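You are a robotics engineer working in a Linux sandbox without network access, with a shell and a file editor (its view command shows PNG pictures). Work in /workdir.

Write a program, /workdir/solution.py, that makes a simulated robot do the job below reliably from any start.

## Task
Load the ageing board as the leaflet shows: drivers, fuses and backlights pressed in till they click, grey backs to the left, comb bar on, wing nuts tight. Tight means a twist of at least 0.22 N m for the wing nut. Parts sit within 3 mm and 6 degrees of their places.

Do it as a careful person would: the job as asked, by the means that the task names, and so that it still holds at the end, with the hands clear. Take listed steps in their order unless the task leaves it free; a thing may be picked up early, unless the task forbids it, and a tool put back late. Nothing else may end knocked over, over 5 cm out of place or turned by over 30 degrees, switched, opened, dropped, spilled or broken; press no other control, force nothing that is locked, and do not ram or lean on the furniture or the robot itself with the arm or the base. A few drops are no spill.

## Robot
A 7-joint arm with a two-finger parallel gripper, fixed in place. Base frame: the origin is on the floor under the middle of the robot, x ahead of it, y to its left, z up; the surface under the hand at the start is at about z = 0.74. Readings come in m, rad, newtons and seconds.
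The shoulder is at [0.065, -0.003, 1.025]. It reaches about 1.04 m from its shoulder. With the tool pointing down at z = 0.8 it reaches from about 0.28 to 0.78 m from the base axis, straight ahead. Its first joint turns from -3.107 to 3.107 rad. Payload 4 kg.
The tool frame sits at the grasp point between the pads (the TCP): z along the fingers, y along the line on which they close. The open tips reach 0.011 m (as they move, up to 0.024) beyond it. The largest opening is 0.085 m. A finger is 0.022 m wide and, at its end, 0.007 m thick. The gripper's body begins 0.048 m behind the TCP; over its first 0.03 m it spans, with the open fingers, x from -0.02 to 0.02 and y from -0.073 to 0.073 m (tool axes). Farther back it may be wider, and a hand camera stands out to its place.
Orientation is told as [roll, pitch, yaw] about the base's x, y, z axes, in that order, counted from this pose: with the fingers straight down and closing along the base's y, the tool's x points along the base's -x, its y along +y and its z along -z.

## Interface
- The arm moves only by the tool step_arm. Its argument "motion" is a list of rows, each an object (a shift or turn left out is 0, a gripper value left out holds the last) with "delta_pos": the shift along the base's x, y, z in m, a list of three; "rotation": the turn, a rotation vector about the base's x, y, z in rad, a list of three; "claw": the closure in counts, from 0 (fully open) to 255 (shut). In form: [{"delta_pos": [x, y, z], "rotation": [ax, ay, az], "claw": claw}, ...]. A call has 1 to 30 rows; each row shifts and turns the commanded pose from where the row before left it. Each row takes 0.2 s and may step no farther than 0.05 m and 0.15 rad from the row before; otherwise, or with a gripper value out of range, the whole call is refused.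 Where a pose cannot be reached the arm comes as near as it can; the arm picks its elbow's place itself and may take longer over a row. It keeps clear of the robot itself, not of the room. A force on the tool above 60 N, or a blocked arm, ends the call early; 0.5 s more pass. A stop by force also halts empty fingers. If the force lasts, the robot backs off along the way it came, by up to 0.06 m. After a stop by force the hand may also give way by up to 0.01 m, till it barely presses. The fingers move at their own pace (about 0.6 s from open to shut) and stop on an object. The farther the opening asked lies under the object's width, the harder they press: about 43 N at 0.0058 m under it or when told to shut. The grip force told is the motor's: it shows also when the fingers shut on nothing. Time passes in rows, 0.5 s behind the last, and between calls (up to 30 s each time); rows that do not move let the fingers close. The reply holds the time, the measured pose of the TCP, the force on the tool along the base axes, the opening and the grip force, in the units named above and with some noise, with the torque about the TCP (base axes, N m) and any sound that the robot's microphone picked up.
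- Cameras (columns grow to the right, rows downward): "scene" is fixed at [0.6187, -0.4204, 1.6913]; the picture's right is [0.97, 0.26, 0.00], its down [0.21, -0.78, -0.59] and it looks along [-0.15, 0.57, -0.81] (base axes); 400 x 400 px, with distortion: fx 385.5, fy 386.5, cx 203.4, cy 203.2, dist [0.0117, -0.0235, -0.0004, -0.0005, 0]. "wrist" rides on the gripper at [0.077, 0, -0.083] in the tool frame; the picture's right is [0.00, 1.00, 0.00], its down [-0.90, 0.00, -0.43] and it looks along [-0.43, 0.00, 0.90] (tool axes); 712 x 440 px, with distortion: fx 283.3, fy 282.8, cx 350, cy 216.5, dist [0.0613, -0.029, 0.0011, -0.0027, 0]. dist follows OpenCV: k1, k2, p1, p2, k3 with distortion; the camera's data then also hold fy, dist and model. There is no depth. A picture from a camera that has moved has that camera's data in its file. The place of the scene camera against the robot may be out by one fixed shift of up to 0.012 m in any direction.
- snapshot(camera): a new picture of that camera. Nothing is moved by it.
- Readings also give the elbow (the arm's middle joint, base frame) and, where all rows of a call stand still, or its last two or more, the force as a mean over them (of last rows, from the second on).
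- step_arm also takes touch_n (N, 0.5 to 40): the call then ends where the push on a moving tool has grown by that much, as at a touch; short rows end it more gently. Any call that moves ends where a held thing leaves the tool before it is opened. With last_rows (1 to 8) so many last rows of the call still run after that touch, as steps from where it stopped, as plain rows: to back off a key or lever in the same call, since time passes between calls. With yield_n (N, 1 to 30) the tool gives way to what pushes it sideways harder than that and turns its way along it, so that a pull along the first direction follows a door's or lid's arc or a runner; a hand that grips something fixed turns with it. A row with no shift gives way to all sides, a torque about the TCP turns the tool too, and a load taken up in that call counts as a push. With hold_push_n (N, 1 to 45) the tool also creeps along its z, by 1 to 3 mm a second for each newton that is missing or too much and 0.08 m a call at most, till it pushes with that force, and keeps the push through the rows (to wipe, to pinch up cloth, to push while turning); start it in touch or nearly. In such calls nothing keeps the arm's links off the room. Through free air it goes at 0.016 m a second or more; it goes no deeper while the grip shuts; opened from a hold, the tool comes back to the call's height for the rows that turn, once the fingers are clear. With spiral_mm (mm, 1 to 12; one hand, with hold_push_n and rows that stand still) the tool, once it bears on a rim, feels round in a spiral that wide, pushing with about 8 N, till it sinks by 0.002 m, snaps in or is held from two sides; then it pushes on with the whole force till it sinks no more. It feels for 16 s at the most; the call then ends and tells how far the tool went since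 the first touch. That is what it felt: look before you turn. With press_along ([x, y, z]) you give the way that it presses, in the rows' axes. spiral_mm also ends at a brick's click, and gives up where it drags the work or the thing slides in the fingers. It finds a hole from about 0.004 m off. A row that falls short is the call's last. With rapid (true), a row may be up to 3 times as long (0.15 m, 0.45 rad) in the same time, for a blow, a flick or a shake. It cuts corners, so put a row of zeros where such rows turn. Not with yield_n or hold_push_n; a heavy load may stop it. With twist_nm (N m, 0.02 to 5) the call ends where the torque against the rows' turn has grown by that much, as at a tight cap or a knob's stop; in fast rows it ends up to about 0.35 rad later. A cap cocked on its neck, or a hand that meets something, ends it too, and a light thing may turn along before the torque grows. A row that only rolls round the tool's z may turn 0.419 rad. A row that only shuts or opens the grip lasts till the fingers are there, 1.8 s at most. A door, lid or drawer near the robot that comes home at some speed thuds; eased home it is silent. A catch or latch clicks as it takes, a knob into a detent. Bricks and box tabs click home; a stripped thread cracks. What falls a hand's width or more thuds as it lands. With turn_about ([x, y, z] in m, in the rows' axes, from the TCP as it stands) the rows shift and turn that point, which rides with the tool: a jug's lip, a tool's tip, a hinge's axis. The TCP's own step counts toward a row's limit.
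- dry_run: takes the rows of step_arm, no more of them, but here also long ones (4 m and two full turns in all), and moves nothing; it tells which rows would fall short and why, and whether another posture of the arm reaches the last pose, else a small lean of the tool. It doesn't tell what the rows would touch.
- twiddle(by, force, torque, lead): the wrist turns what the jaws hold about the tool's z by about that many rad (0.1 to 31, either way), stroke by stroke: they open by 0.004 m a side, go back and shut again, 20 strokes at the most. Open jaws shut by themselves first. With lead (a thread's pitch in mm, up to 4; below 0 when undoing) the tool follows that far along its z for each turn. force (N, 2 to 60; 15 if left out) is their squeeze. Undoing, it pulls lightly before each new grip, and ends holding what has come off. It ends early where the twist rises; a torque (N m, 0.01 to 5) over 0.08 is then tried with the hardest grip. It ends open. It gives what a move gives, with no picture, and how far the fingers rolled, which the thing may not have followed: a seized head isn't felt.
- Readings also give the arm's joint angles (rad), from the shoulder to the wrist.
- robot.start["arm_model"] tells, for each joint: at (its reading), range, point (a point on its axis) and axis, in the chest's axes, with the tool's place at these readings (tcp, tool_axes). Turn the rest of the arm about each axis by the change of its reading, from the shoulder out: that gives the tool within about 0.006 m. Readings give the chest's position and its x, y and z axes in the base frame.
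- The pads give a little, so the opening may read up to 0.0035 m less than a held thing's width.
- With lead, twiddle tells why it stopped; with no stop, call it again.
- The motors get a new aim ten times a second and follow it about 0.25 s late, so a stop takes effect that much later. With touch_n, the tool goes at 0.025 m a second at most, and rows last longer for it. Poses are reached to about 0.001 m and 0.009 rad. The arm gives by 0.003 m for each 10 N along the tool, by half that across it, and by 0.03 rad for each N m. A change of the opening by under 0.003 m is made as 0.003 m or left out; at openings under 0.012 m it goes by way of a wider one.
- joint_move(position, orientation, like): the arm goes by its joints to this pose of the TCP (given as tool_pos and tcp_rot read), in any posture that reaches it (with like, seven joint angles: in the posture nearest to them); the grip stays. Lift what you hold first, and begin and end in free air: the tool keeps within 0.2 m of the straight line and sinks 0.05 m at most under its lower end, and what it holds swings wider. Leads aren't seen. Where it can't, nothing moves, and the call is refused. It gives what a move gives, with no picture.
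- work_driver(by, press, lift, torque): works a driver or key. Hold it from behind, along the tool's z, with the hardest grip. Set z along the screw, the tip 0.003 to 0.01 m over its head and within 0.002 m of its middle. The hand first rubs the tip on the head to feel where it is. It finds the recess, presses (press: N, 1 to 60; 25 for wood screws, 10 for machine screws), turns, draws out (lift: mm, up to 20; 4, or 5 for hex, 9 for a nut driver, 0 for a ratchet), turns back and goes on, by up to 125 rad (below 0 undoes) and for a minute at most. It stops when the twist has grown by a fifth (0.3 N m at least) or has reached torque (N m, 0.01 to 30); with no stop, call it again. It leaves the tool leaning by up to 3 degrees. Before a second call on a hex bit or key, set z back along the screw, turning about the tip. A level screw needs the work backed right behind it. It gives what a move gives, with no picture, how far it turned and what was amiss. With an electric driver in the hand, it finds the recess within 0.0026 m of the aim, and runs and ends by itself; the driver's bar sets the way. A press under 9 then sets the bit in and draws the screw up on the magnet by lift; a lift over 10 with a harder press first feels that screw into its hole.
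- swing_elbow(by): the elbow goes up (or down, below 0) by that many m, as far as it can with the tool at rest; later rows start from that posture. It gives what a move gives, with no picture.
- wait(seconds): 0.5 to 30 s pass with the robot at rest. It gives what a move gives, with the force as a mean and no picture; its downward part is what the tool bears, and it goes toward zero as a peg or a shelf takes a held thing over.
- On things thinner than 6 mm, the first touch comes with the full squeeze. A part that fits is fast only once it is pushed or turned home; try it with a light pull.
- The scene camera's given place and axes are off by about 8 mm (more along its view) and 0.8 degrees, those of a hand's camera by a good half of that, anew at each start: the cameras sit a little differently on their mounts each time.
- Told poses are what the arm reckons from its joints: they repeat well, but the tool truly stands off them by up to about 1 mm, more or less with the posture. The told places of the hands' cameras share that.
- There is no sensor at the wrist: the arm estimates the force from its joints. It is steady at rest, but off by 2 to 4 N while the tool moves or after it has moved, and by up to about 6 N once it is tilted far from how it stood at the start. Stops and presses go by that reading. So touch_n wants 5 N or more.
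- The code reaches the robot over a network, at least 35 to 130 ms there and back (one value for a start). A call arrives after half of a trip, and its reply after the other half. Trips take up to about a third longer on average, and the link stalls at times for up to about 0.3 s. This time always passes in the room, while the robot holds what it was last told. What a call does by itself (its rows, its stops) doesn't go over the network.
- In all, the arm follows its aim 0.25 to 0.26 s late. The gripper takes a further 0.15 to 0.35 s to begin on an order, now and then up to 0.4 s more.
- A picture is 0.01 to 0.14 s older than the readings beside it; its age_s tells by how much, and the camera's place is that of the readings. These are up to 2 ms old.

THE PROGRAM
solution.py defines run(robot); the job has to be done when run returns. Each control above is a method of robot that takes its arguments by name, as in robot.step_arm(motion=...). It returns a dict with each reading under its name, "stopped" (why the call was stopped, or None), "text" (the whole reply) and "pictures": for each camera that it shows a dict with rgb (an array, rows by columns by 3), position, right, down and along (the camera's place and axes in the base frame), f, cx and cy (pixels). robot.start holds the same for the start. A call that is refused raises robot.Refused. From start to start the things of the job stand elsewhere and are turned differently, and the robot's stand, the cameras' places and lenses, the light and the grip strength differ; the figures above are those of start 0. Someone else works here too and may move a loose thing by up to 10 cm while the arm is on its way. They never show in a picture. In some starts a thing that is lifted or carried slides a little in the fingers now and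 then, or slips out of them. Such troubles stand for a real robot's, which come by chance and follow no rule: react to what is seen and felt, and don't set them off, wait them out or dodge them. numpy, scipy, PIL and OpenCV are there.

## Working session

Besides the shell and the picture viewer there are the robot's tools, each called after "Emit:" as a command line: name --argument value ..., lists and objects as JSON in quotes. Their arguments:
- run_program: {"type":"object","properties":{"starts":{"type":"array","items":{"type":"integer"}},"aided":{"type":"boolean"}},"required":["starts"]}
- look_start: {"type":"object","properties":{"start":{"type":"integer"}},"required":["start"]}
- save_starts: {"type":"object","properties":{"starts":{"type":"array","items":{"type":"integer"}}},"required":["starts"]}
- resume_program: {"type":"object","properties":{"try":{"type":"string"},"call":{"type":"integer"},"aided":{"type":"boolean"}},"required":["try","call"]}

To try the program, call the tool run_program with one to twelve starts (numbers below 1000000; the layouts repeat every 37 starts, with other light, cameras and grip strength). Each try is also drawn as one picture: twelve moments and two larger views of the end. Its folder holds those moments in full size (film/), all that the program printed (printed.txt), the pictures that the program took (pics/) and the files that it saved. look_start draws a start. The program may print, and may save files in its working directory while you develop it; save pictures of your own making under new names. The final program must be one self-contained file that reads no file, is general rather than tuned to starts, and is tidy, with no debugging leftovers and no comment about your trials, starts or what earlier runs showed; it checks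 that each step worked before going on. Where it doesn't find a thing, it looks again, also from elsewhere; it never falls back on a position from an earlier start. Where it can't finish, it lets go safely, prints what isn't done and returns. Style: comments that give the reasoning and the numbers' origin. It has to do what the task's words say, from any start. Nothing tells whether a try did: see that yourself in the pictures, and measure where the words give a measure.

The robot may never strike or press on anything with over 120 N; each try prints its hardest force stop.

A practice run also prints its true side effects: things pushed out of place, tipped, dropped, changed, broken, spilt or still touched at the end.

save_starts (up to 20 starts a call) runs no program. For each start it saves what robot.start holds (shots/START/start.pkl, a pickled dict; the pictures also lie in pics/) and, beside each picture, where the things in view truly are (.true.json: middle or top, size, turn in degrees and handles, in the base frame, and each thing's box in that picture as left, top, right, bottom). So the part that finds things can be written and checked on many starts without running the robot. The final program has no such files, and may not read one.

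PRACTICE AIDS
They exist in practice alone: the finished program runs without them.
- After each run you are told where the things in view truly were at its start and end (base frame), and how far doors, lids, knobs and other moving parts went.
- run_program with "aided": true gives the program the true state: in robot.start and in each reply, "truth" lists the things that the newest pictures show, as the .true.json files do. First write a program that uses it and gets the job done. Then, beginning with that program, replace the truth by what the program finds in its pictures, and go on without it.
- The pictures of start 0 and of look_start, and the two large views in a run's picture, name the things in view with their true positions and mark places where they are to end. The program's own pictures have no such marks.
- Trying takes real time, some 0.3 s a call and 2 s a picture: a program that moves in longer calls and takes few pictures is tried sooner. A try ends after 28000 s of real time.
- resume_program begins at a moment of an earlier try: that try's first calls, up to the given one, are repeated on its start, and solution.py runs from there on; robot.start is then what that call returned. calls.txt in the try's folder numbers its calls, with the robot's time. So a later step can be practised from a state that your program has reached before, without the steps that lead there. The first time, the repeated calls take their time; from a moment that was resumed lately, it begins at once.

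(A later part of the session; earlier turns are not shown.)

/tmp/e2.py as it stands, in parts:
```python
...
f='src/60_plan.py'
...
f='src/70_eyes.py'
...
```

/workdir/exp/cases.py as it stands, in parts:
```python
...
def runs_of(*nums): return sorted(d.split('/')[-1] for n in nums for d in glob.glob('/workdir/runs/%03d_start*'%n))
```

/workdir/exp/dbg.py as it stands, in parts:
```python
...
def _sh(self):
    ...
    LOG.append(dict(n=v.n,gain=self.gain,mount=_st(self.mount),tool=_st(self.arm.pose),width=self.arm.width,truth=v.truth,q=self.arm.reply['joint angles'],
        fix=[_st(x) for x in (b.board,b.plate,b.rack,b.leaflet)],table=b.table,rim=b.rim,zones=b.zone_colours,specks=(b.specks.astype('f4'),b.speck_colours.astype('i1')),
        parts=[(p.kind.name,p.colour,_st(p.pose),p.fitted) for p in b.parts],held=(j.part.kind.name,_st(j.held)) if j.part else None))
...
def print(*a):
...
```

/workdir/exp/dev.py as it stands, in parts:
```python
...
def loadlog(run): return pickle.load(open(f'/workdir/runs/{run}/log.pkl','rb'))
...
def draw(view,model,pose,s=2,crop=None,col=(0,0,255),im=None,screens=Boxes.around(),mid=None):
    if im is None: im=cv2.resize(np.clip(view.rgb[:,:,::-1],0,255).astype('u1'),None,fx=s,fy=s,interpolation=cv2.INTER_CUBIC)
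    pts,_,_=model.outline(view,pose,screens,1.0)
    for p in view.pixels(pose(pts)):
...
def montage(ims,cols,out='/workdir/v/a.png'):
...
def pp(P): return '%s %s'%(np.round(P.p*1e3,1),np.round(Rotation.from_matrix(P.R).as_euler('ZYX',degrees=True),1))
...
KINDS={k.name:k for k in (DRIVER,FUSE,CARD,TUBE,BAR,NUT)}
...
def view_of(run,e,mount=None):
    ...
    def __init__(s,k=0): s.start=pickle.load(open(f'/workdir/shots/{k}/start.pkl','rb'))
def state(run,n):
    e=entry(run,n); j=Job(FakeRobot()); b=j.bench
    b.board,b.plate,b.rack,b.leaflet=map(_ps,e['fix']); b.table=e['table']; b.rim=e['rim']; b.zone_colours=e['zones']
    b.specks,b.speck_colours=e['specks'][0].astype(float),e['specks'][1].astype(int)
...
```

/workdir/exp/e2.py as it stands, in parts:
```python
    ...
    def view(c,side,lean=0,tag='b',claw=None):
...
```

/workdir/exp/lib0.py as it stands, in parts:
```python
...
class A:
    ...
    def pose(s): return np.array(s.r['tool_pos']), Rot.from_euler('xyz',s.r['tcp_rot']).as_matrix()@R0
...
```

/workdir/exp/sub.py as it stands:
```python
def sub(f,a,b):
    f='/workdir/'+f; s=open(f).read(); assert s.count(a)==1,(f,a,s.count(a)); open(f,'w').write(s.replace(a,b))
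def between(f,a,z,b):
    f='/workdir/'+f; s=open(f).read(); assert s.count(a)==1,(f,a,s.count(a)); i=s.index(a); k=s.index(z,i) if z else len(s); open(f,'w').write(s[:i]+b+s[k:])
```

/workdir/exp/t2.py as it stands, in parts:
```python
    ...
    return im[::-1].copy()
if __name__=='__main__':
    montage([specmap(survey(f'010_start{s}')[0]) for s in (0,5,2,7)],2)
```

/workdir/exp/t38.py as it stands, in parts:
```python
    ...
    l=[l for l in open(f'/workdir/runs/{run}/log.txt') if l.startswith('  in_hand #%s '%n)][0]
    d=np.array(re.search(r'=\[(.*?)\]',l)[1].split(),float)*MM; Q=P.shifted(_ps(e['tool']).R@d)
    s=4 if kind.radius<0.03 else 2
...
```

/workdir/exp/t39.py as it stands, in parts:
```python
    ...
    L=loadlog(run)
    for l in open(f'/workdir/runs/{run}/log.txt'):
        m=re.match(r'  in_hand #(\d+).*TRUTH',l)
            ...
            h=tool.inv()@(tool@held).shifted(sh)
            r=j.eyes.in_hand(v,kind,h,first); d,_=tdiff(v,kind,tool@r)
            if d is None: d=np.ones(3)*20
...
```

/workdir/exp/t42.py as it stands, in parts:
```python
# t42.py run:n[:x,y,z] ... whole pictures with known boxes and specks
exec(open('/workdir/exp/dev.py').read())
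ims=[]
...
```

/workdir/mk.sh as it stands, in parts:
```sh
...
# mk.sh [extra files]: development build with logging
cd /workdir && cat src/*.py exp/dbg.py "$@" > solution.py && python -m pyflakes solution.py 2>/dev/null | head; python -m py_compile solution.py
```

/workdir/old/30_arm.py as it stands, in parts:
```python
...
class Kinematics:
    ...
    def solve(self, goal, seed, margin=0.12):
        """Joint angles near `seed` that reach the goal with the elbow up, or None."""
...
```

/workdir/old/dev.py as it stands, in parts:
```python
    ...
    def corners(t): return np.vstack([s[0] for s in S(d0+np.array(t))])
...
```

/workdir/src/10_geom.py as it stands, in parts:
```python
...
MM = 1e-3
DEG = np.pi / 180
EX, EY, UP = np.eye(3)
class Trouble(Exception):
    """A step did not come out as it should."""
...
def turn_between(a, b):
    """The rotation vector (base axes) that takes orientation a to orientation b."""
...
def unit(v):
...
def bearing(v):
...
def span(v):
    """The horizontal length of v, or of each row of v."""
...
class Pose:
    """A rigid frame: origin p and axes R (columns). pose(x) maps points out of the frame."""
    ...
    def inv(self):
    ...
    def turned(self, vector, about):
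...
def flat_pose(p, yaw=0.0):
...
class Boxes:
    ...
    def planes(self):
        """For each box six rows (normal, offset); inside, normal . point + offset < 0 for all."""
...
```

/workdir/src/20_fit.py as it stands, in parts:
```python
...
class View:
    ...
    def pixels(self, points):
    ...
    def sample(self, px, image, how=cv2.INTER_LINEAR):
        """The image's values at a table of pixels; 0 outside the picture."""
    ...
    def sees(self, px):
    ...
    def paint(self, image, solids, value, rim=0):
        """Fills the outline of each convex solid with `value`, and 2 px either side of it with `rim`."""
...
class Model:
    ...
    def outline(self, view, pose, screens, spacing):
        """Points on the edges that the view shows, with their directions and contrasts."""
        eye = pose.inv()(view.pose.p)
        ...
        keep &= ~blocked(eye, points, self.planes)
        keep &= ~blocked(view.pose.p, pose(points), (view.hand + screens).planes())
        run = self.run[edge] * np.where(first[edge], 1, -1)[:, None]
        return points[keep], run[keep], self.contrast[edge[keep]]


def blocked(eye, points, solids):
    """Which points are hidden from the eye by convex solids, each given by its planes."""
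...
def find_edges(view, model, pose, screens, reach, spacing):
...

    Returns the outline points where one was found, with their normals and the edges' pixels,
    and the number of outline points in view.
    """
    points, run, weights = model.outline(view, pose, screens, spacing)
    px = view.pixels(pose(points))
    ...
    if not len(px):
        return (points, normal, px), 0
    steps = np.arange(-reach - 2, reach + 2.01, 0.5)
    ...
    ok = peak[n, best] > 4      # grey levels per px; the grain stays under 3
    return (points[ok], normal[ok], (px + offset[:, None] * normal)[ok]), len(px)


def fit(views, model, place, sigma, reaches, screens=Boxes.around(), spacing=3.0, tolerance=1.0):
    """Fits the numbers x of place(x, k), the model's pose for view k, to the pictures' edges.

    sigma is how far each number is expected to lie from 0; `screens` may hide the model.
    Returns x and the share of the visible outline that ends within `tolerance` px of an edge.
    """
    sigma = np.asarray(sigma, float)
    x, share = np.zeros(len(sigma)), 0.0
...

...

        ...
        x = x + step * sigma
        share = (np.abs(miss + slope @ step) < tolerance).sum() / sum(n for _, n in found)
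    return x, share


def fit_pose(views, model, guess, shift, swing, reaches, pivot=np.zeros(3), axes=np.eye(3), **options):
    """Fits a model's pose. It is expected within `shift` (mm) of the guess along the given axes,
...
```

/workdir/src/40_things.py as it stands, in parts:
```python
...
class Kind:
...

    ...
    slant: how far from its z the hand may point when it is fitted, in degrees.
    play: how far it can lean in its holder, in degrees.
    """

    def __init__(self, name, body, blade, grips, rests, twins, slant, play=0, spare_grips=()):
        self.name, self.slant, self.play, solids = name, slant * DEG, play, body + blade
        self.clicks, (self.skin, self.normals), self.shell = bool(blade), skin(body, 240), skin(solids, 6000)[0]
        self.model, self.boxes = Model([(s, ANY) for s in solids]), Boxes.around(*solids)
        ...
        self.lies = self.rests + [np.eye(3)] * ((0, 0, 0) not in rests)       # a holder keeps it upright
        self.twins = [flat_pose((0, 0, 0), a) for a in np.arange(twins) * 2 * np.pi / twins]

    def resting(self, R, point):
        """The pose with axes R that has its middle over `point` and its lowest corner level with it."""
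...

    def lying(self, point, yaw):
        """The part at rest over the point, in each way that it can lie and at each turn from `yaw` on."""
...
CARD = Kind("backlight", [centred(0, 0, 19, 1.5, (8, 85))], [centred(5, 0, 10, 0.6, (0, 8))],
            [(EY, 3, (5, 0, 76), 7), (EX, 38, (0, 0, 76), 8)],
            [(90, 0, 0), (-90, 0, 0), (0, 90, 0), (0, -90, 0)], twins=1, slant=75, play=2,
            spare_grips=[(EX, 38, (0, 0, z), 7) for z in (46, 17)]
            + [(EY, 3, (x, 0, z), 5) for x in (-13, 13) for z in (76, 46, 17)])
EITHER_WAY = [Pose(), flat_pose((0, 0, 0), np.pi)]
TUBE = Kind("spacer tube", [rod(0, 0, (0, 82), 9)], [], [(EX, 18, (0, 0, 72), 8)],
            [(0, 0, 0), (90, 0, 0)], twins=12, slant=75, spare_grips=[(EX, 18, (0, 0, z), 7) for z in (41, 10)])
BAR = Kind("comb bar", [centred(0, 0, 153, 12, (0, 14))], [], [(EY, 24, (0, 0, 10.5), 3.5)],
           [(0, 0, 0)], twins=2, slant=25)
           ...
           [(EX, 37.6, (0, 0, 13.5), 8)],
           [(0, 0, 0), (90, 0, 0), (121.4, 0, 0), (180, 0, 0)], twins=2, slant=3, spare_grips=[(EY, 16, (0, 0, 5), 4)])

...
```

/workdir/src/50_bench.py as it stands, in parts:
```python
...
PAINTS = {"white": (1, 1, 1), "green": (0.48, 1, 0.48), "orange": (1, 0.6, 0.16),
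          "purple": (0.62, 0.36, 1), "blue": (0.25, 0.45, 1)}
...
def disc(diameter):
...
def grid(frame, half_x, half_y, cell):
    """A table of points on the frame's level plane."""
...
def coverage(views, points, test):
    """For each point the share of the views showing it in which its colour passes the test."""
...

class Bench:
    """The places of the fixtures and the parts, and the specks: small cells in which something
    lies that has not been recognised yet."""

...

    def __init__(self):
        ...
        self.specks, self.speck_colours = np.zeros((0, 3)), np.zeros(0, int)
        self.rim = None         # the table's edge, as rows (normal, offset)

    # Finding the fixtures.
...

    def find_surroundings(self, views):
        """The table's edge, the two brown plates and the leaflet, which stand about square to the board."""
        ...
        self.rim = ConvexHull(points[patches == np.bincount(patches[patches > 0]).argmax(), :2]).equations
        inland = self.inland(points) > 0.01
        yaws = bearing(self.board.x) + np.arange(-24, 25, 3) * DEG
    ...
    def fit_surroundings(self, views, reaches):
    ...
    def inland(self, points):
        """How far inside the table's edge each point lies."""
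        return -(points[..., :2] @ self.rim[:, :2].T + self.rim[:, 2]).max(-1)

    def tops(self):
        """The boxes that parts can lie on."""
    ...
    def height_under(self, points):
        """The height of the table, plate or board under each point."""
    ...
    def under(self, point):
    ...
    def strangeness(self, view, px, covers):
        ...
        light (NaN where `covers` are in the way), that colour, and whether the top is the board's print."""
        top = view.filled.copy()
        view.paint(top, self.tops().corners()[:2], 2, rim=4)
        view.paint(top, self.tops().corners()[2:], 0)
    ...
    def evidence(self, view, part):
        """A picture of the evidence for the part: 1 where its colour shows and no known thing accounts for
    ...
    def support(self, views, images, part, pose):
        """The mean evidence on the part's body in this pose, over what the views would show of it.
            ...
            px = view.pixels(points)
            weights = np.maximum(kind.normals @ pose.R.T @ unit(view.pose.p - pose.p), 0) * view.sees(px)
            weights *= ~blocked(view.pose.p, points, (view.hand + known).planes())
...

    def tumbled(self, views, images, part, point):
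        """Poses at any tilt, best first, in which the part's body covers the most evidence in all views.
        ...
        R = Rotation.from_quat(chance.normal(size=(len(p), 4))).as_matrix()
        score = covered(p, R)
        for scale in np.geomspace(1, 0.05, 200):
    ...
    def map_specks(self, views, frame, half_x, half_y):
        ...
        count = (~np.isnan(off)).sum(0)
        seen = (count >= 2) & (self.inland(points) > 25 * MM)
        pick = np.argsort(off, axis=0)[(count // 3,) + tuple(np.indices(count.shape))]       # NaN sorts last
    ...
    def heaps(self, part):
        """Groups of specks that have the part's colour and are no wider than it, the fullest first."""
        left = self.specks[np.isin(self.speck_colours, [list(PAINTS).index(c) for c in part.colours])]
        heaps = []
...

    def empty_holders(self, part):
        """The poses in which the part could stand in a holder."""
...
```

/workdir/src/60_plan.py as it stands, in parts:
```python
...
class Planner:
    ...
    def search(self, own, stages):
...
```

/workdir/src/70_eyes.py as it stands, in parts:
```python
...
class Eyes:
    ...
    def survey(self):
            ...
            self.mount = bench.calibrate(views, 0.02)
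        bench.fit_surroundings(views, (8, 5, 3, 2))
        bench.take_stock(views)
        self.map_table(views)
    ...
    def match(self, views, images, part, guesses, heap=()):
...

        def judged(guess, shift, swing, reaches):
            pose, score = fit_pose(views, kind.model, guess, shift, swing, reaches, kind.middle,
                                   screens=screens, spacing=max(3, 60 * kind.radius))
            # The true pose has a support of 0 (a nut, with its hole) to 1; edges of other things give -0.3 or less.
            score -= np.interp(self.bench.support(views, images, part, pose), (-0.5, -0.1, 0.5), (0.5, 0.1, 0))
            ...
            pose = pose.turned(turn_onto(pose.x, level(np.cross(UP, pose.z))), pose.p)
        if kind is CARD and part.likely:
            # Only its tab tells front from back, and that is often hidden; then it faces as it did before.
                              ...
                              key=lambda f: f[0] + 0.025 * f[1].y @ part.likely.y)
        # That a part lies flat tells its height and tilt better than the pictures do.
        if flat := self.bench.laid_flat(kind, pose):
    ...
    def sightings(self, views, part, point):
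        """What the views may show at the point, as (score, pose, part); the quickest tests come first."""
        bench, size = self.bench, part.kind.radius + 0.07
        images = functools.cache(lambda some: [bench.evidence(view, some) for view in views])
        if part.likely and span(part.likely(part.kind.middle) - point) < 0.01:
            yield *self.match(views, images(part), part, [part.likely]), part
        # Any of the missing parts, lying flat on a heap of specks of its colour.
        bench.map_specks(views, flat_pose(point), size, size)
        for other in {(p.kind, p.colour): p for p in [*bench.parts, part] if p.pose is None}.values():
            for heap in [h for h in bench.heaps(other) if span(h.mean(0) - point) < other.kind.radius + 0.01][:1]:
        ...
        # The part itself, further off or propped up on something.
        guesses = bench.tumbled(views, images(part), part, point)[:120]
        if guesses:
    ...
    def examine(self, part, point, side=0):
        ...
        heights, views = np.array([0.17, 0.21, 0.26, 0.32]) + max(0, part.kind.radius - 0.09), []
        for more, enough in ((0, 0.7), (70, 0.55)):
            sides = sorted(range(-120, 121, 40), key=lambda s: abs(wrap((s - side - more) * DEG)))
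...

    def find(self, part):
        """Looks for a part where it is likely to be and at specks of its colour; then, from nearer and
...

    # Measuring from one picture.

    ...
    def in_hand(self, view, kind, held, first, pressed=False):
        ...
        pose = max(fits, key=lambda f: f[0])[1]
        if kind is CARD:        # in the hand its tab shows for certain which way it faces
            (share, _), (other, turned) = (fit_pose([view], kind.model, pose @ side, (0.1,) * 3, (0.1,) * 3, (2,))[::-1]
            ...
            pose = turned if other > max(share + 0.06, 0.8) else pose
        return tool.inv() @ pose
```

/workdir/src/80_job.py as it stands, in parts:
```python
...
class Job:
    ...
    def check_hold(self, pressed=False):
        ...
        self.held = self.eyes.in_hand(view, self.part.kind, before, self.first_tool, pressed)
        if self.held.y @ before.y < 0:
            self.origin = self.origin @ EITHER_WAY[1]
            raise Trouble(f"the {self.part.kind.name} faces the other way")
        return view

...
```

View /workdir/v/a.png

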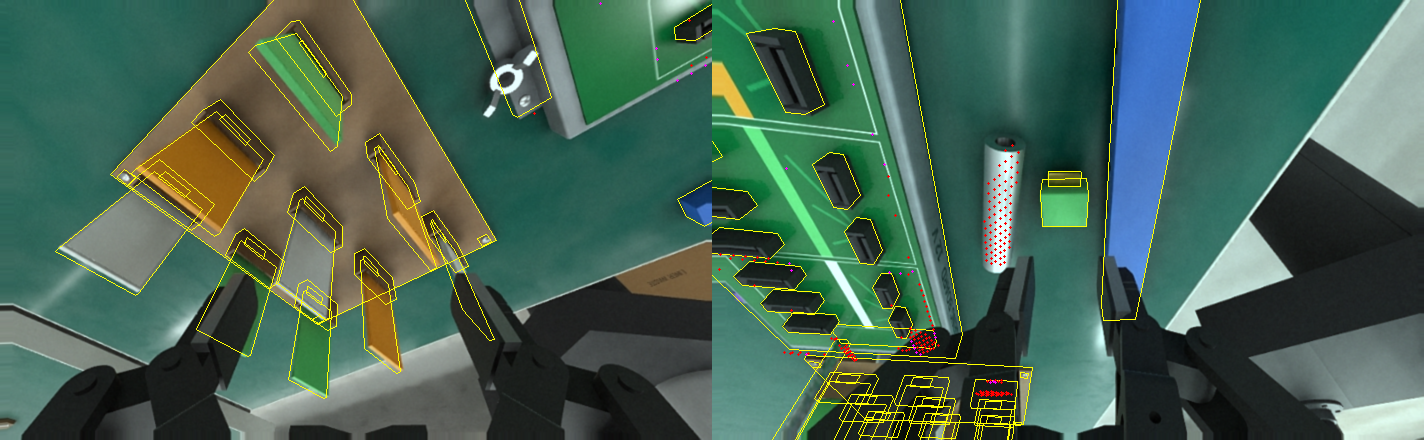

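```bash
cd /workdir && cat > exp/t43.py <<'E'
# t43.py part/parts runs: replay examines offline (first triple only), print outcome; compare between versions
exec(open('/workdir/exp/dev.py').read())
def examines(run):
    out=[]; L=open(f'/workdir/runs/{run}/log.txt').read().split('\n'); likely=None
    for i,l in enumerate(L):
        m=re.match(r'  examine for (\w+) (.*) at \[(.*?)\]',l)
        if not m: continue
        ns=[]; ent=None; lk=None
        for k in L[i+1:]:
            if k.startswith(('  examine','  plan','==','FAILED','  refit')): break
            if k.endswith('picture') and len(ns)<3: ns.append(int(k.split()[0][1:]))
            if k.startswith('  match') and ' g=1 ' in k and lk is None: lk=k
            if k.startswith('  ENTER'): ent=k; break
        if len(ns)==3: out.append((run,ns,m[1],m[2],np.array(m[3].split(),float)*MM,ent,lk))
    return out
def parse_pose(s):
    a,b=re.findall(r'\[(.*?)\]',s)[:2]
    return Pose(np.array(a.split(),float)*MM,Rotation.from_euler('ZYX',np.array(b.split(),float),degrees=True).as_matrix())
@functools.cache
def rim_of(run):
    es=[e for e in loadlog(run)]; k=next(i for i,e in enumerate(es) if e['fix'][3] is not None and len(e['specks'][0])); j=state(run,es[k]['n'])
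    j.bench.find_rim([view_of(run,e,j.eyes.mount) for e in es[:k]]); return j.bench.rim
def replay(c,verbose=False):
    run,ns,col,name,pt,ent,lk=c; j=state(run,ns[0]); b=j.bench; views=[view_of(run,n) for n in ns]
    if hasattr(b,'find_rim'): b.rim=rim_of(run)
    part=[p for p in b.parts if (p.kind.name,p.colour)==(name,col) and p.pose is None][0]
    got=[]; b.enter=lambda p,P: got.append((p,P)); calls=[views,[]]; j.eyes.look=lambda *a,**k: calls.pop(0)
    sc=[]; f=j.eyes.match
    def g(*a):
        r=f(*a); sc.append((r[0],a[2].kind.name,r[1]))
        if verbose: print('   %.2f'%r[0],a[2].kind.name,len(a[3]),pp(r[1]))
        return r
    j.eyes.match=g; t=time.time(); j.eyes.examine(part,pt)
    best=max(sc,key=lambda s:s[0]) if sc else (0,'',None)
    old=ent and parse_pose(ent); same=old and best[2] and np.linalg.norm(old(KINDS[best[1]].middle)-best[2](KINDS[best[1]].middle))<3*MM
    return '%s:%d %s | %s %.2f %s %s %.0fs'%(run.replace('_start','s'),ns[0],name,best[1],best[0],'same' if same else 'DIFF' if old else 'none','' if same or not best[2] else (best[2].p*1e3).round(),time.time()-t)
if __name__=='__main__':
    if ':' in sys.argv[1]:
        for a in sys.argv[1:]:
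            run,n=a.split(':'); print(replay([c for c in examines(run.replace('s','_start')) if c[1][0]>=int(n)][0],True))
    else:
        k,n=map(int,sys.argv[1].split('/')); cs=[c for r in runs_of(*map(int,sys.argv[2:])) for c in examines(r)]
        for c in cs[k::n]: print(replay(c),flush=True)
E
export OMP_NUM_THREADS=1 OPENBLAS_NUM_THREADS=1; (python exp/t43.py 0/4 27 29 > /tmp/old0.txt 2>&1 &  python exp/t43.py 1/4 27 29 > /tmp/old1.txt 2>&1 ; wait); cat /tmp/old?.txt | awk '{print $(NF-1)=="same"?"same":"other"}' | sort | uniq -c; tail -3 /tmp/old0.txt
```

```text
     40 other
    174 same
029s4:2672 spacer tube | spacer tube 0.47 none [297. 443. 749.] 10s
029s4:2747 driver | driver 0.95 same  2s
029s4:2855 driver | driver 0.89 same  1s
```

```bash
cd /workdir && diff -rq src old/src_029
grep -c . /tmp/old0.txt /tmp/old1.txt; grep -n "def find_rim\|shiny" src/*.py
```

```text
Files src/10_geom.py and old/src_029/10_geom.py differ
Files src/20_fit.py and old/src_029/20_fit.py differ
Files src/30_arm.py and old/src_029/30_arm.py differ
Files src/40_things.py and old/src_029/40_things.py differ
Files src/60_plan.py and old/src_029/60_plan.py differ
Files src/70_eyes.py and old/src_029/70_eyes.py differ
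Files src/80_job.py and old/src_029/80_job.py differ
/tmp/old0.txt:107
/tmp/old1.txt:107
```

```bash
cd /workdir && cat > /tmp/e.py <<'E'
exec(open('/workdir/exp/sub.py').read())
B='src/50_bench.py'
sub('src/40_things.py','''    play: how far it can lean in its holder, in degrees.
''','''    play: how far it can lean in its holder, in degrees.
    shiny: whether it is of bare metal, which mirrors its surroundings.
''')
sub('src/40_things.py','''slant, play=0, spare_grips=()):
        self.name, self.slant, self.play, solids = name, slant * DEG, play, body + blade
''','''slant, play=0, shiny=False, spare_grips=()):
        self.name, self.slant, self.play, self.shiny, solids = name, slant * DEG, play, shiny, body + blade
''')
sub('src/40_things.py','''    def resting(self, R, point):''','''    def showing(self, normals, to_eye):
        """How much the points of its skin count in a view. Where metal mirrors the table, they hardly do."""
        facing = np.maximum(normals @ to_eye, 0)
        return facing * np.where(self.shiny & (2 * facing * normals[..., 2] < to_eye[2] + 0.1), 0.15, 1)

    def resting(self, R, point):''')
sub('src/40_things.py','twins=12, slant=75, spare_grips','twins=12, slant=75, shiny=True,\n            spare_grips')
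sub('src/40_things.py','twins=2, slant=3, spare_grips','twins=2, slant=3, shiny=True,\n           spare_grips')
sub(B,'''class Bench:
''','''def groups(points, radius):
    """Splits points into groups that are no wider than twice the radius, the fullest first."""
    while len(points):
        near = span(points[:, None] - points) < radius
        taken = span(points - points[near[near.sum(1).argmax()]].mean(0)) < radius + 2 * MM
        yield points[taken]
        points = points[~taken]


class Bench:
''')
sub(B,'''        self.rim = None         # the table's edge, as rows (normal, offset)
''','''        self.rim = None         # the hull of the table top
''')
between(B,'    def find_surroundings','        inland = self.inland(points) > 0.01','''    def find_rim(self, views):
        """The table top is the largest teal patch."""
        points = grid(flat_pose([*self.board.p[:2], self.table], bearing(self.board.x)), 0.8, 0.5, 4 * MM)
        teal = coverage(views, points, lambda r, g, b: (g > 1.3 * r) & (b > 0.7 * g) & (g > 30)) > 0.7
        _, patches = cv2.connectedComponents(cv2.morphologyEx(teal.astype(np.uint8), cv2.MORPH_OPEN, disc(5)))
        self.rim = ConvexHull(points[patches == np.bincount(patches[patches > 0]).argmax(), :2])
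        return points

    def find_surroundings(self, views):
        """The table's edge, the two brown plates and the leaflet, which stand about square to the board."""
        points = self.find_rim(views)
''')
sub(B,'''        return -(points[..., :2] @ self.rim[:, :2].T + self.rim[:, 2]).max(-1)''','''        return -(points[..., :2] @ self.rim.equations[:, :2].T + self.rim.equations[:, 2]).max(-1)''')
sub(B,'''        top = view.filled.copy()
        view.paint(top, self.tops().corners()[:2], 2, rim=4)''','''        top = np.zeros_like(view.filled)
        view.paint(top, [np.insert(self.rim.points[self.rim.vertices], 2, self.table, axis=1)], 1)
        view.paint(top, self.tops().corners()[:2], 2, rim=4)''')
sub(B,'''            weights = np.maximum(kind.normals @ pose.R.T @ unit(view.pose.p - pose.p), 0) * view.sees(px)''','''            weights = kind.showing(kind.normals @ pose.R.T, unit(view.pose.p - pose.p)) * view.sees(px)''')
between(B,'    def tumbled(','        score = covered(p, R)','''    def glimpses(self, views, images, part, point):
        """Groups of spots in the room round the point that show the part's colour in all the views."""
        spots = (grid(flat_pose([*point[:2], self.table]), 0.12, 0.12, 3 * MM).reshape(-1, 1, 3)
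                 + np.arange(0, 0.12, 3 * MM)[:, None] * UP)
        odds = np.mean([view.sample(view.pixels(spots), image) for view, image in zip(views, images)], axis=0)
        odds *= (odds > 0.5) & (self.inland(spots) > 0) & (spots[..., 2] >= self.height_under(spots[:, 0])[:, None])
        if np.count_nonzero(odds) < 4:
            return []
        spots = np.random.default_rng(0).choice(spots.reshape(-1, 3), 1000, p=(odds ** 6).ravel() / (odds ** 6).sum())
        return [group for group in groups(spots, part.kind.radius + 3 * MM) if len(group) > 10]

    @staticmethod
    def tumbled(views, images, kind, spots):
        """Poses at any tilt, best first, in which the part's body covers the most evidence in all views.
        Each starts in one of the spots, and climbs from there by random steps."""
        def covered(p, R):
            points, normals = p[:, None] + (kind.skin - kind.middle) @ R.swapaxes(1, 2), kind.normals @ R.swapaxes(1, 2)
            return sum((kind.showing(normals, unit(view.pose.p - spots[0]))
                        * view.sample(view.pixels(points), image)).sum(1) for view, image in zip(views, images))

        chance = np.random.default_rng(0)
        p = chance.choice(spots, 160)
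        R = Rotation.from_quat(chance.normal(size=(len(p), 4))).as_matrix()
''')
sub(B,'(self.inland(points) > 25 * MM)','(self.inland(points) > 0)')
between(B,'''        left = self.specks[np.isin''','    def empty_holders','''        specks = self.specks[np.isin(self.speck_colours, [list(PAINTS).index(c) for c in part.colours])]
        return [heap for heap in groups(specks, part.kind.radius + 3 * MM) if len(heap) >= 3]

''')
Y='src/70_eyes.py'
sub(Y,'''        bench.fit_surroundings(views, (8, 5, 3, 2))
''','''        bench.find_rim(views)
        bench.fit_surroundings(views, (8, 5, 3, 2))
''')
sub(Y,'''        bench, size = self.bench, part.kind.radius + 0.07
        images = functools.cache(lambda some: [bench.evidence(view, some) for view in views])
''','''        bench, size = self.bench, part.kind.radius + 0.1
        images = functools.cache(lambda some: [bench.evidence(view, some) for view in views])
        bench.map_specks(views, flat_pose(point), size, size)
''')
sub(Y,'''        bench.map_specks(views, flat_pose(point), size, size)
        for other''','''        for other''')
between(Y,'        guesses = bench.tumbled','    def examine','''        for spots in bench.glimpses(views, images(part), part, point)[:3]:
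            guesses = bench.tumbled(views, images(part), part.kind, spots)[:100]
            flat = part.kind.lying(bench.under(guesses[0](part.kind.middle)), bearing(guesses[0].z))
            yield *self.match(views, images(part), part, flat + guesses), part

''')
between(Y,'    def find(self, part):','    # Measuring from one','''    def leads(self, part, tried):
        """Points at which the part may be, the best first: where it is likely to be, then the heaps of
        specks of its colour. A heap counts for less if it is far from there, if it has been looked at
        before, or if it is on the board, where most are glare."""
        likely, worths = part.likely(part.kind.middle) if part.likely else None, {}
        for heap in self.bench.heaps(part):
            point = heap.mean(0) + 7 * MM * UP
            worths[np.log(min(len(heap), 2000 * part.kind.radius)) - 2 * (point[2] > self.bench.table + 0.02)
                   - (0 if likely is None else 10 * span(point - likely))
                   - 2 * sum(span(point - other) < 0.03 for other in tried)] = point
        return [likely] * bool(part.likely) + [worths[worth] for worth in sorted(worths, reverse=True)]

    def find(self, part):
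        """Follows the leads to a part; then it maps the whole table again, from nearer and from other
        places, and follows them from other sides."""
        tried = []
        for height, shift, side in ((None, None, 0), (0.36, (0.03, 0.03), -70), (0.28, (-0.06, -0.03), 70),
                                    (0.28, (0.1, 0.08), -30)):
            if part.pose is None and height:
                self.map_table(self.scan(height, shift))
            first = len(tried)
            while part.pose is None and len(tried) < first + 4:
                points = [p for p in self.leads(part, tried) if all(span(p - t) > 0.015 for t in tried[first:])]
                if not points:
                    break
                tried.append(points[0])
                self.examine(part, points[0], side)
        return part.pose is not None

''')
sub('exp/dev.py',"b.rim=e['rim']","b.rim=_rim(e['rim'])")
sub('exp/dev.py',"def state(run,n):","""def _rim(r):
    if r is None or hasattr(r,'equations'): return r
    if r.shape[1]==2: return ConvexHull(r)
    P=np.array([np.linalg.solve([a[:2],c[:2]],[-a[2],-c[2]]) for a,c in itertools.combinations(r,2) if abs(np.linalg.det([a[:2],c[:2]]))>1e-9])
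    return ConvexHull(P[(P@r[:,:2].T+r[:,2]).max(1)<1e-7])
def state(run,n):""")
sub('exp/dbg.py',"rim=b.rim,","rim=b.rim and b.rim.points[b.rim.vertices],")
E
python /tmp/e.py; export OMP_NUM_THREADS=1 OPENBLAS_NUM_THREADS=1; python exp/t43.py 029s12:112 029s4:2462 029s15:888
```

```text
   0.82 wing nut 154 [519.6  77.6 739.4] [-137.9   -0.     0. ]
029s12:112 wing nut | wing nut 0.82 none [520.  78. 739.] 3s
   0.12 spacer tube 105 [502.1 118.9 747.8] [105.6  -0.   37.5]
   0.49 spacer tube 105 [642.5 112.2 831.6] [-91.2   0.  179.3]
   0.18 spacer tube 105 [477.3  77.6 749.6] [128.1  -0.   62.5]
   0.75 spacer tube 105 [641.7 112.3 743.9] [-164.1    0.    -0.1]
   0.42 spacer tube 105 [575.7 188.1 799.4] [-132.4    0.    89.9]
029s4:2462 spacer tube | spacer tube 0.75 DIFF [642. 112. 744.] 12s
   0.13 wing nut 54 [388.4 432.9 755.4] [-44.7   2.  122.1]
   0.81 wing nut 154 [391.7 424.2 741.9] [-11.  -13.8 -10. ]
029s15:888 wing nut | wing nut 0.81 none [392. 424. 742.] 4s
```

```bash
cd /workdir && cat > /tmp/e.py <<'E'
exec(open('/workdir/exp/sub.py').read())
B='src/50_bench.py'
sub(B,'''        p = chance.choice(spots, 160)
        R = Rotation.from_quat(chance.normal(size=(len(p), 4))).as_matrix()
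''','''        R = Rotation.from_quat(chance.normal(size=(160, 4))).as_matrix()
        p = chance.choice(spots, len(R)) - np.einsum("nij,nj->ni", R, chance.choice(kind.skin, len(R)) - kind.middle)
''')
sub(B,'Each starts in one of the spots, and','Each starts with some point of it on one of the spots, and')
E
python /tmp/e.py; export OMP_NUM_THREADS=1 OPENBLAS_NUM_THREADS=1; (python exp/t43.py 0/4 27 29 > /tmp/new0.txt 2>&1 &  python exp/t43.py 1/4 27 29 > /tmp/new1.txt 2>&1 ; wait); cat > exp/cmp.py <<'E'
import sys
def rd(p): return {l.split()[0]:l.strip() for k in '01' for l in open('/tmp/%s%s.txt'%(p,k)) if '|' in l}
a,b=rd(sys.argv[1]),rd(sys.argv[2]); import re
sc=lambda l:float(re.search(r'(-?\d\.\d\d)',l.split('|')[1])[1])
print(len(a),len(b),[sum('same' in l and sc(l)>0.7 for l in x.values()) for x in (a,b)],[sum(int(l.split()[-1][:-1]) for l in x.values()) for x in (a,b)])
for k in a:
    if k in b and ((sc(a[k])>0.7)!=(sc(b[k])>0.7) or ('same' in a[k])!=('same' in b[k]) and max(sc(a[k]),sc(b[k]))>0.55 or 'same' not in b[k] and sc(b[k])>0.55): print(a[k],'=>',b[k].split('|')[1])
E
python exp/cmp.py old new
```

```text
214 214 [171, 170] [719, 909]
029s12:112 wing nut | wing nut 0.25 none [468. 100. 757.] 3s =>  wing nut 0.82 none [520.  78. 739.] 3s
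029s12:179 wing nut | wing nut 0.49 none [505. 336. 772.] 8s =>  wing nut 0.64 none [501. 334. 762.] 20s
029s12:253 wing nut | wing nut 0.42 none [607. 339. 783.] 8s =>  wing nut 0.61 none [580. 328. 780.] 19s
029s12:327 wing nut | wing nut 0.53 none [520. 387. 781.] 7s =>  wing nut 0.56 none [481. 424. 772.] 17s
029s12:473 wing nut | wing nut 0.26 none [492.  43. 749.] 3s =>  wing nut 0.83 none [553. 234. 747.] 3s
029s12:518 wing nut | wing nut -0.17 none [364. 297. 825.] 3s =>  wing nut 0.78 none [347. 317. 739.] 9s
029s12:795 wing nut | wing nut 0.29 none [400. 175. 758.] 3s =>  wing nut 0.94 none [509. 223. 751.] 3s
029s12:869 wing nut | wing nut 0.26 none [436. 111. 747.] 3s =>  wing nut 0.85 none [563. 209. 747.] 3s
029s15:338 wing nut | wing nut 0.39 DIFF [466. 417. 785.] 10s =>  wing nut 0.82 same  7s
029s15:932 wing nut | wing nut -0.26 none [327. 315. 829.] 3s =>  wing nut 0.81 none [392. 424. 742.] 3s
029s15:1000 wing nut | wing nut 0.41 none [513. 262. 774.] 9s =>  wing nut 0.57 none [522. 262. 762.] 19s
029s15:1083 wing nut | wing nut 0.59 none [421. 363. 775.] 9s =>  wing nut 0.59 none [420. 363. 772.] 20s
029s4:293 wing nut | wing nut 0.23 none [438. -22. 747.] 3s =>  wing nut 0.87 none [504. 141. 752.] 3s
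029s4:403 wing nut | wing nut 0.42 same  8s =>  wing nut 0.81 same  4s
029s4:1247 wing nut | wing nut 0.77 same  4s =>  wing nut 0.81 DIFF [506. 106. 748.] 4s
029s4:2462 spacer tube | wing nut 0.85 same  5s =>  spacer tube 0.74 DIFF [642. 112. 744.] 5s
029s12:423 wing nut | wing nut 0.23 none [469. 100. 757.] 3s =>  wing nut 0.83 none [517. 254. 746.] 3s
029s12:591 wing nut | wing nut 0.27 none [385. 184. 758.] 3s =>  wing nut 0.88 none [477. 307. 752.] 3s
029s12:740 wing nut | wing nut 0.20 none [417.  97. 751.] 3s =>  wing nut 0.96 none [489. 272. 752.] 3s
029s12:1186 wing nut | wing nut 0.75 same  4s =>  wing nut 0.81 DIFF [520.  78. 739.] 7s
029s12:2069 backlight | backlight 0.90 same  6s =>  backlight 0.90 DIFF [263. 505. 741.] 5s
029s15:112 wing nut | wing nut 0.20 none [ 636. -157.  740.] 3s =>  wing nut 0.84 none [ 685. -139.  740.] 3s
029s15:712 wing nut | wing nut 0.67 same  8s =>  wing nut 0.78 same  7s
029s15:810 wing nut | wing nut 0.26 none [491. -25. 749.] 3s =>  wing nut 0.77 none [563. 152. 752.] 9s
029s15:888 wing nut | wing nut 0.19 none [391. 421. 746.] 4s =>  wing nut 0.79 none [392. 424. 742.] 9s
029s15:1039 wing nut | wing nut 0.56 none [537. 266. 771.] 9s =>  wing nut 0.59 none [540. 258. 762.] 20s
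029s15:1116 wing nut | wing nut -0.25 none [312. 252. 838.] 3s =>  wing nut 0.72 none [392. 425. 741.] 10s
029s15:1468 fuse | fuse 0.72 same  5s =>  fuse 0.69 same  10s
029s4:197 wing nut | wing nut 0.24 none [360.  91. 761.] 3s =>  wing nut 0.90 none [324. 195. 752.] 3s
029s4:299 wing nut | wing nut 0.70 same  8s =>  wing nut 0.79 same  10s
029s4:2543 spacer tube | spacer tube 0.42 none [440. 123. 797.] 8s =>  spacer tube 0.79 none [642. 112. 744.] 7s
029s4:2622 spacer tube | spacer tube 0.05 none [605. 190. 829.] 3s =>  spacer tube 0.78 none [641. 112. 745.] 5s
```

```bash
cd /workdir && cat > exp/t44.py <<'E'
__name__='x'
exec(open('/workdir/exp/t43.py').read())
ims=[]
for a in sys.argv[1:]:
    run,n=a.split(':'); run=run.replace('s','_start'); c=[c for c in examines(run) if c[1][0]>=int(n)][0]
    f=Eyes.match; R=[]
    def g(s,v,im,p,*k):
        r=f(s,v,im,p,*k); R.append((r[0],r[1],p.kind,v,s.bench.support(v,im,p,r[1]))); return r
    Eyes.match=g; print(replay(c),c[5] and c[5][:90]); Eyes.match=f
    s,P,kind,vs,sup=max(R,key=lambda r:r[0]); print('  support %.2f'%sup,pp(P))
    ims+=[draw(v,kind.model,P,s=2 if kind.radius<0.03 else 1,crop=90,mid=kind.middle) for v in vs]
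montage(ims,6)
E
python exp/t44.py 029s12:179 029s12:253 029s15:1039 029s12:2069
```

```text
029s12:179 wing nut | wing nut 0.64 none [501. 334. 762.] 19s None
  support 0.84 [501.2 334.  762.2] [135.   -8.9  -4.3]
029s12:253 wing nut | wing nut 0.61 none [580. 328. 780.] 18s None
  support 0.63 [580.3 327.9 779.7] [150.7  90.   97.5]
029s15:1039 wing nut | wing nut 0.59 none [540. 258. 762.] 19s None
  support 0.85 [539.6 258.2 762.2] [-44.7   8.5   3.2]
029s12:2069 backlight | backlight 0.90 DIFF [263. 505. 741.] 5s   ENTER white backlight [323.2 445.2 779.8] [  45.    0. -115.] (0.0s)
  support 0.89 [263.3 504.9 740.8] [45.   0.2 65.4]
```

View /workdir/v/a.png

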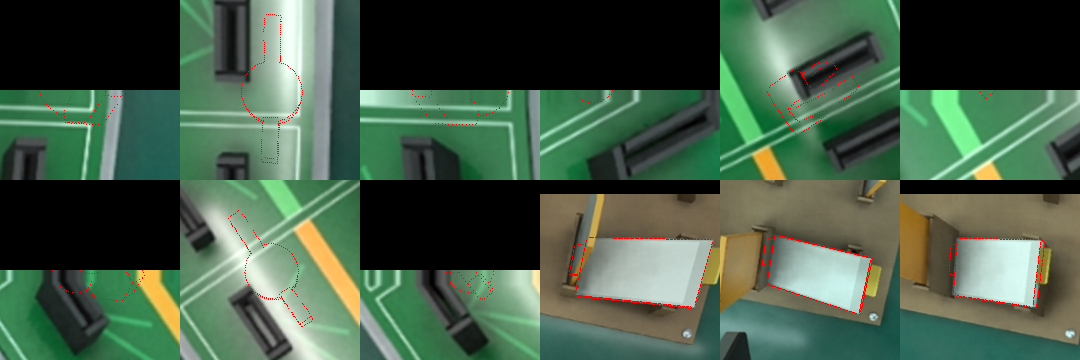

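```bash
cd /workdir && cat > /tmp/e.py <<'E'
exec(open('/workdir/exp/sub.py').read())
F='src/20_fit.py'
sub(F,'''        """Points on the edges that the view shows, with their directions and contrasts."""''','''        """Points on the edges that the view shows, with their directions and contrasts; and how many
        there would be with nothing else in the way."""''')
sub(F,'''        keep &= ~blocked(view.pose.p, pose(points), (view.hand + screens).planes())
''','''        count = keep.sum()
        keep &= ~blocked(view.pose.p, pose(points), (view.hand + screens).planes())
''')
sub(F,'self.contrast[edge[keep]]\n','self.contrast[edge[keep]], count\n')
sub(F,'''    and the number of outline points in view.
''','''    and the numbers of outline points that are in view and that are hidden.
''')
sub(F,'points, run, weights = model','points, run, weights, count = model')
sub(F,'return (points, normal, px), 0','return (points, normal, px), (0, count)')
sub(F,'normal)[ok]), len(px)','normal)[ok]), (len(px), count - len(px))')
sub(F,'spacing=3.0, tolerance=1.0):','spacing=3.0, tolerance=1.0, wary=False):')
sub(F,'''px of an edge.
''','''px of an edge.
    If `wary`, hidden outline counts too, as half found, so that a pose gains nothing by hiding.
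''')
sub(F,'''        share = (np.abs(miss + slope @ step) < tolerance).sum() / sum(n for _, n in found)''','''        shown, hidden = np.sum([counts for _, counts in found], axis=0) * [1, wary]
        share = ((np.abs(miss + slope @ step) < tolerance).sum() + hidden / 2) / (shown + hidden)''')
Y='src/70_eyes.py'
sub(Y,'''screens=screens, spacing=max(3, 60 * kind.radius))
''','''screens=screens, spacing=max(3, 60 * kind.radius), wary=kind is not BAR)
            score -= 0.2 * np.mean([not view.sees(view.pixels(pose([kind.middle])))[0] for view in views])
''')
between(Y,'        if kind is CARD and part.likely:','        # That a part lies flat','''        if kind.clicks:
            # Only the blade tells which way round the part is. Where that is hidden, it is as it was before.
            stayed = part.likely and np.linalg.norm(pose(kind.middle) - part.likely(kind.middle)) < 0.01
            score, pose = max((judged(pose @ flip, (0.3, 0.3, 0.3), (0.5, 0.5, 0.5), (3, 2)) for flip in kind.flips),
                              key=lambda f: f[0] + (0.01 * (f[1].R * part.likely.R).sum() if stayed else 0))
''')
between(Y,'        if kind is CARD:        # in the hand','        return tool.inv() @ pose','''        if kind is CARD:        # in the hand nothing hides its tab, which tells which way round it is
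            shares = [fit_pose([view], kind.model, pose @ flip, (0.1,) * 3, (0.1,) * 3, (2,), wary=True)[1]
                      for flip in kind.flips]
            if max(shares) > max(shares[0] + 0.06, 0.7):
                pose = pose @ kind.flips[np.argmax(shares)]
''')
sub(Y,'(70, 0.55))','(70, 0.58))')
sub('src/80_job.py','''        if self.held.y @ before.y < 0:
            self.origin = self.origin @ EITHER_WAY[1]
            raise Trouble(f"the {self.part.kind.name} faces the other way")
''','''        for flip in self.part.kind.flips[1:]:
            if np.linalg.norm(turn_between(self.held.R, before.R @ flip.R)) < 1:
                self.origin = self.origin @ flip
                raise Trouble(f"the {self.part.kind.name} is the other way round")
''')
sub('src/40_things.py','''        self.twins = [flat_pose''','''        # The half turns that leave the body as it is, though not the blade.
        self.flips = [Pose().turned(axis * np.pi, np.vstack(body).mean(0)) for axis in (0 * UP, EX, EY, UP)]
        self.twins = [flat_pose''')
sub('exp/dev.py','pts,_,_=model','pts,*_=model')
E
python /tmp/e.py; export OMP_NUM_THREADS=1 OPENBLAS_NUM_THREADS=1; sed -i 's/            d,_=tdiff(v,kind,tool@r)/XX/; s/r=j.eyes.in_hand(v,kind,h,first); /r=j.eyes.in_hand(v,kind,h,first); name=="0" and np.linalg.norm(turn_between(r.R,h.R))>1 and print("flip",run,e["n"]); /' exp/t39.py;  (python exp/t43.py 0/4 27 29 > /tmp/nw0.txt 2>&1 &  python exp/t43.py 1/4 27 29 > /tmp/nw1.txt 2>&1 ; wait); python exp/cmp.py new nw | cut -c1-150
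```

```text
Still running in the background as job /tmp/bash_jobs.1000/896db2f24da5 (pid 5398).
```

```bash
cat /tmp/bash_jobs.1000/896db2f24da5/stdout /tmp/bash_jobs.1000/896db2f24da5/stderr; cd /workdir; python exp/t39.py 27 28 29 | grep "flip\|'0'"
```

```text
214 214 [170, 161] [909, 1133]
029s12:112 wing nut | wing nut 0.82 none [520.  78. 739.] 3s =>  wing nut 0.82 none [520.  78. 739.] 3s
029s12:473 wing nut | wing nut 0.83 none [553. 234. 747.] 3s =>  wing nut 0.83 none [553. 234. 747.] 4s
029s12:518 wing nut | wing nut 0.78 none [347. 317. 739.] 9s =>  wing nut 0.78 none [347. 317. 739.] 9s
029s12:795 wing nut | wing nut 0.94 none [509. 223. 751.] 3s =>  wing nut 0.94 none [509. 223. 751.] 3s
029s12:869 wing nut | wing nut 0.85 none [563. 209. 747.] 3s =>  wing nut 0.79 none [563. 209. 747.] 9s
029s12:1829 backlight | backlight 0.90 same  5s =>  backlight 0.59 same  19s
029s15:932 wing nut | wing nut 0.81 none [392. 424. 742.] 3s =>  wing nut 0.77 none [392. 424. 742.] 9s
029s4:293 wing nut | wing nut 0.87 none [504. 141. 752.] 3s =>  wing nut 0.83 none [504. 141. 752.] 3s
029s4:1247 wing nut | wing nut 0.81 DIFF [506. 106. 748.] 4s =>  wing nut 0.81 DIFF [506. 106. 748.] 4s
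029s4:1859 backlight | backlight 0.82 same  1s =>  backlight 0.70 same  11s
029s4:2392 backlight | backlight 0.85 same  5s =>  backlight 0.81 DIFF [414. 340. 769.] 8s
029s4:2421 backlight | backlight 0.86 same  5s =>  backlight 0.82 DIFF [414. 340. 769.] 8s
029s4:2462 spacer tube | spacer tube 0.74 DIFF [642. 112. 744.] 5s =>  spacer tube 0.71 DIFF [642. 112. 744.] 5s
029s12:423 wing nut | wing nut 0.83 none [517. 254. 746.] 3s =>  wing nut 0.81 none [520.  78. 739.] 6s
029s12:591 wing nut | wing nut 0.88 none [477. 307. 752.] 3s =>  wing nut 0.88 none [477. 307. 752.] 3s
029s12:740 wing nut | wing nut 0.96 none [489. 272. 752.] 3s =>  wing nut 0.96 none [489. 272. 752.] 3s
029s12:1186 wing nut | wing nut 0.81 DIFF [520.  78. 739.] 7s =>  wing nut 0.80 same  10s
029s12:1509 fuse | fuse 0.73 same  3s =>  fuse 0.70 same  9s
029s12:2069 backlight | backlight 0.90 DIFF [263. 505. 741.] 5s =>  backlight 0.89 same  5s
029s15:112 wing nut | wing nut 0.84 none [ 685. -139.  740.] 3s =>  wing nut 0.84 none [ 685. -139.  740.] 3s
029s15:810 wing nut | wing nut 0.77 none [563. 152. 752.] 9s =>  wing nut 0.77 none [563. 152. 752.] 9s
029s15:888 wing nut | wing nut 0.79 none [392. 424. 742.] 9s =>  wing nut 0.76 none [392. 424. 742.] 10s
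029s15:1116 wing nut | wing nut 0.72 none [392. 425. 741.] 10s =>  wing nut 0.65 none [392. 425. 741.] 20s
029s15:1468 fuse | fuse 0.69 same  10s =>  fuse 0.71 same  10s
029s4:197 wing nut | wing nut 0.90 none [324. 195. 752.] 3s =>  wing nut 0.90 none [324. 195. 752.] 3s
029s4:1943 backlight | backlight 0.79 same  8s =>  backlight 0.65 same  16s
029s4:2015 backlight | backlight 0.82 same  1s =>  backlight 0.67 same  16s
029s4:2088 backlight | backlight 0.83 same  6s =>  backlight 0.68 same  16s
029s4:2165 backlight | backlight 0.81 same  6s =>  backlight 0.68 same  13s
029s4:2400 backlight | backlight 0.85 same  5s =>  backlight 0.82 DIFF [414. 340. 769.] 8s
029s4:2428 backlight | backlight 0.86 same  5s =>  backlight 0.82 DIFF [414. 340. 769.] 8s
029s4:2483 spacer tube | backlight 0.76 same  7s =>  backlight 0.77 DIFF [414. 340. 768.] 7s
029s4:2543 spacer tube | spacer tube 0.79 none [642. 112. 744.] 7s =>  spacer tube 0.79 none [642. 112. 744.] 7s
029s4:2622 spacer tube | spacer tube 0.78 none [641. 112. 745.] 5s =>  spacer tube 0.74 none [641. 112. 745.] 5s
flip 029_start15 2295
('backlight', '0') 30 xy med 0.7 p90 1.0 max 1.1 | z p90 1.3 max 1.4 n>2.5: 0
('driver', '0') 18 xy med 0.8 p90 1.3 max 1.5 | z p90 1.4 max 2.6 n>2.5: 0
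('fuse', '0') 28 xy med 0.6 p90 1.5 max 3.4 | z p90 1.4 max 2.6 n>2.5: 1
('spacer tube', '0') 2 xy med 0.1 p90 0.2 max 0.2 | z p90 0.5 max 0.5 n>2.5: 0
('wing nut', '0') 1 xy med 0.3 p90 0.3 max 0.3 | z p90 0.4 max 0.4 n>2.5: 0
```

```bash
cd /workdir && cat > /tmp/e.py <<'E'
exec(open('/workdir/exp/sub.py').read())
Y='src/70_eyes.py'
sub(Y,'wary=kind is not BAR)','wary=wary)')
sub(Y,'def judged(guess, shift, swing, reaches):','def judged(guess, shift, swing, reaches, wary=False):')
sub(Y,'''            score, pose = max((judged(pose @ flip, (0.3, 0.3, 0.3), (0.5, 0.5, 0.5), (3, 2)) for flip in kind.flips),
                              key=''','''            _, pose = max((judged(pose @ flip, (0.3, 0.3, 0.3), (0.5, 0.5, 0.5), (3, 2), True) for flip in kind.flips),
                          key=''')
E
python /tmp/e.py; export OMP_NUM_THREADS=1 OPENBLAS_NUM_THREADS=1; python exp/t44.py 029s4:2392 029s12:1829 029s4:2015 029s12:179
```

```text
029s4:2392 backlight | backlight 0.85 same  5s   ENTER white backlight [363.1 494.7 745.1] [133.9 -10.2 -90.4] (0.0s)
  support 0.91 [363.1 494.7 745.1] [133.9 -10.2 -90.4]
029s12:1829 backlight | backlight 0.77 same  11s   ENTER white backlight [445.3 437.8 762.8] [123.6   9.5 -91.5] (0.0s)
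  support 0.72 [445.3 437.8 762.8] [123.6   9.5 -91.5]
029s4:2015 backlight | backlight 0.82 same  1s   ENTER white backlight [266.9 453.1 746. ] [-46.3   0.  -90. ] (0.0s)
  support 0.67 [266.9 453.1 746. ] [-46.3   0.  -90. ]
029s12:179 wing nut | wing nut 0.50 none [501. 334. 762.] 20s None
  support 0.84 [501.2 334.  762.2] [135.   -8.9  -4.3]
```

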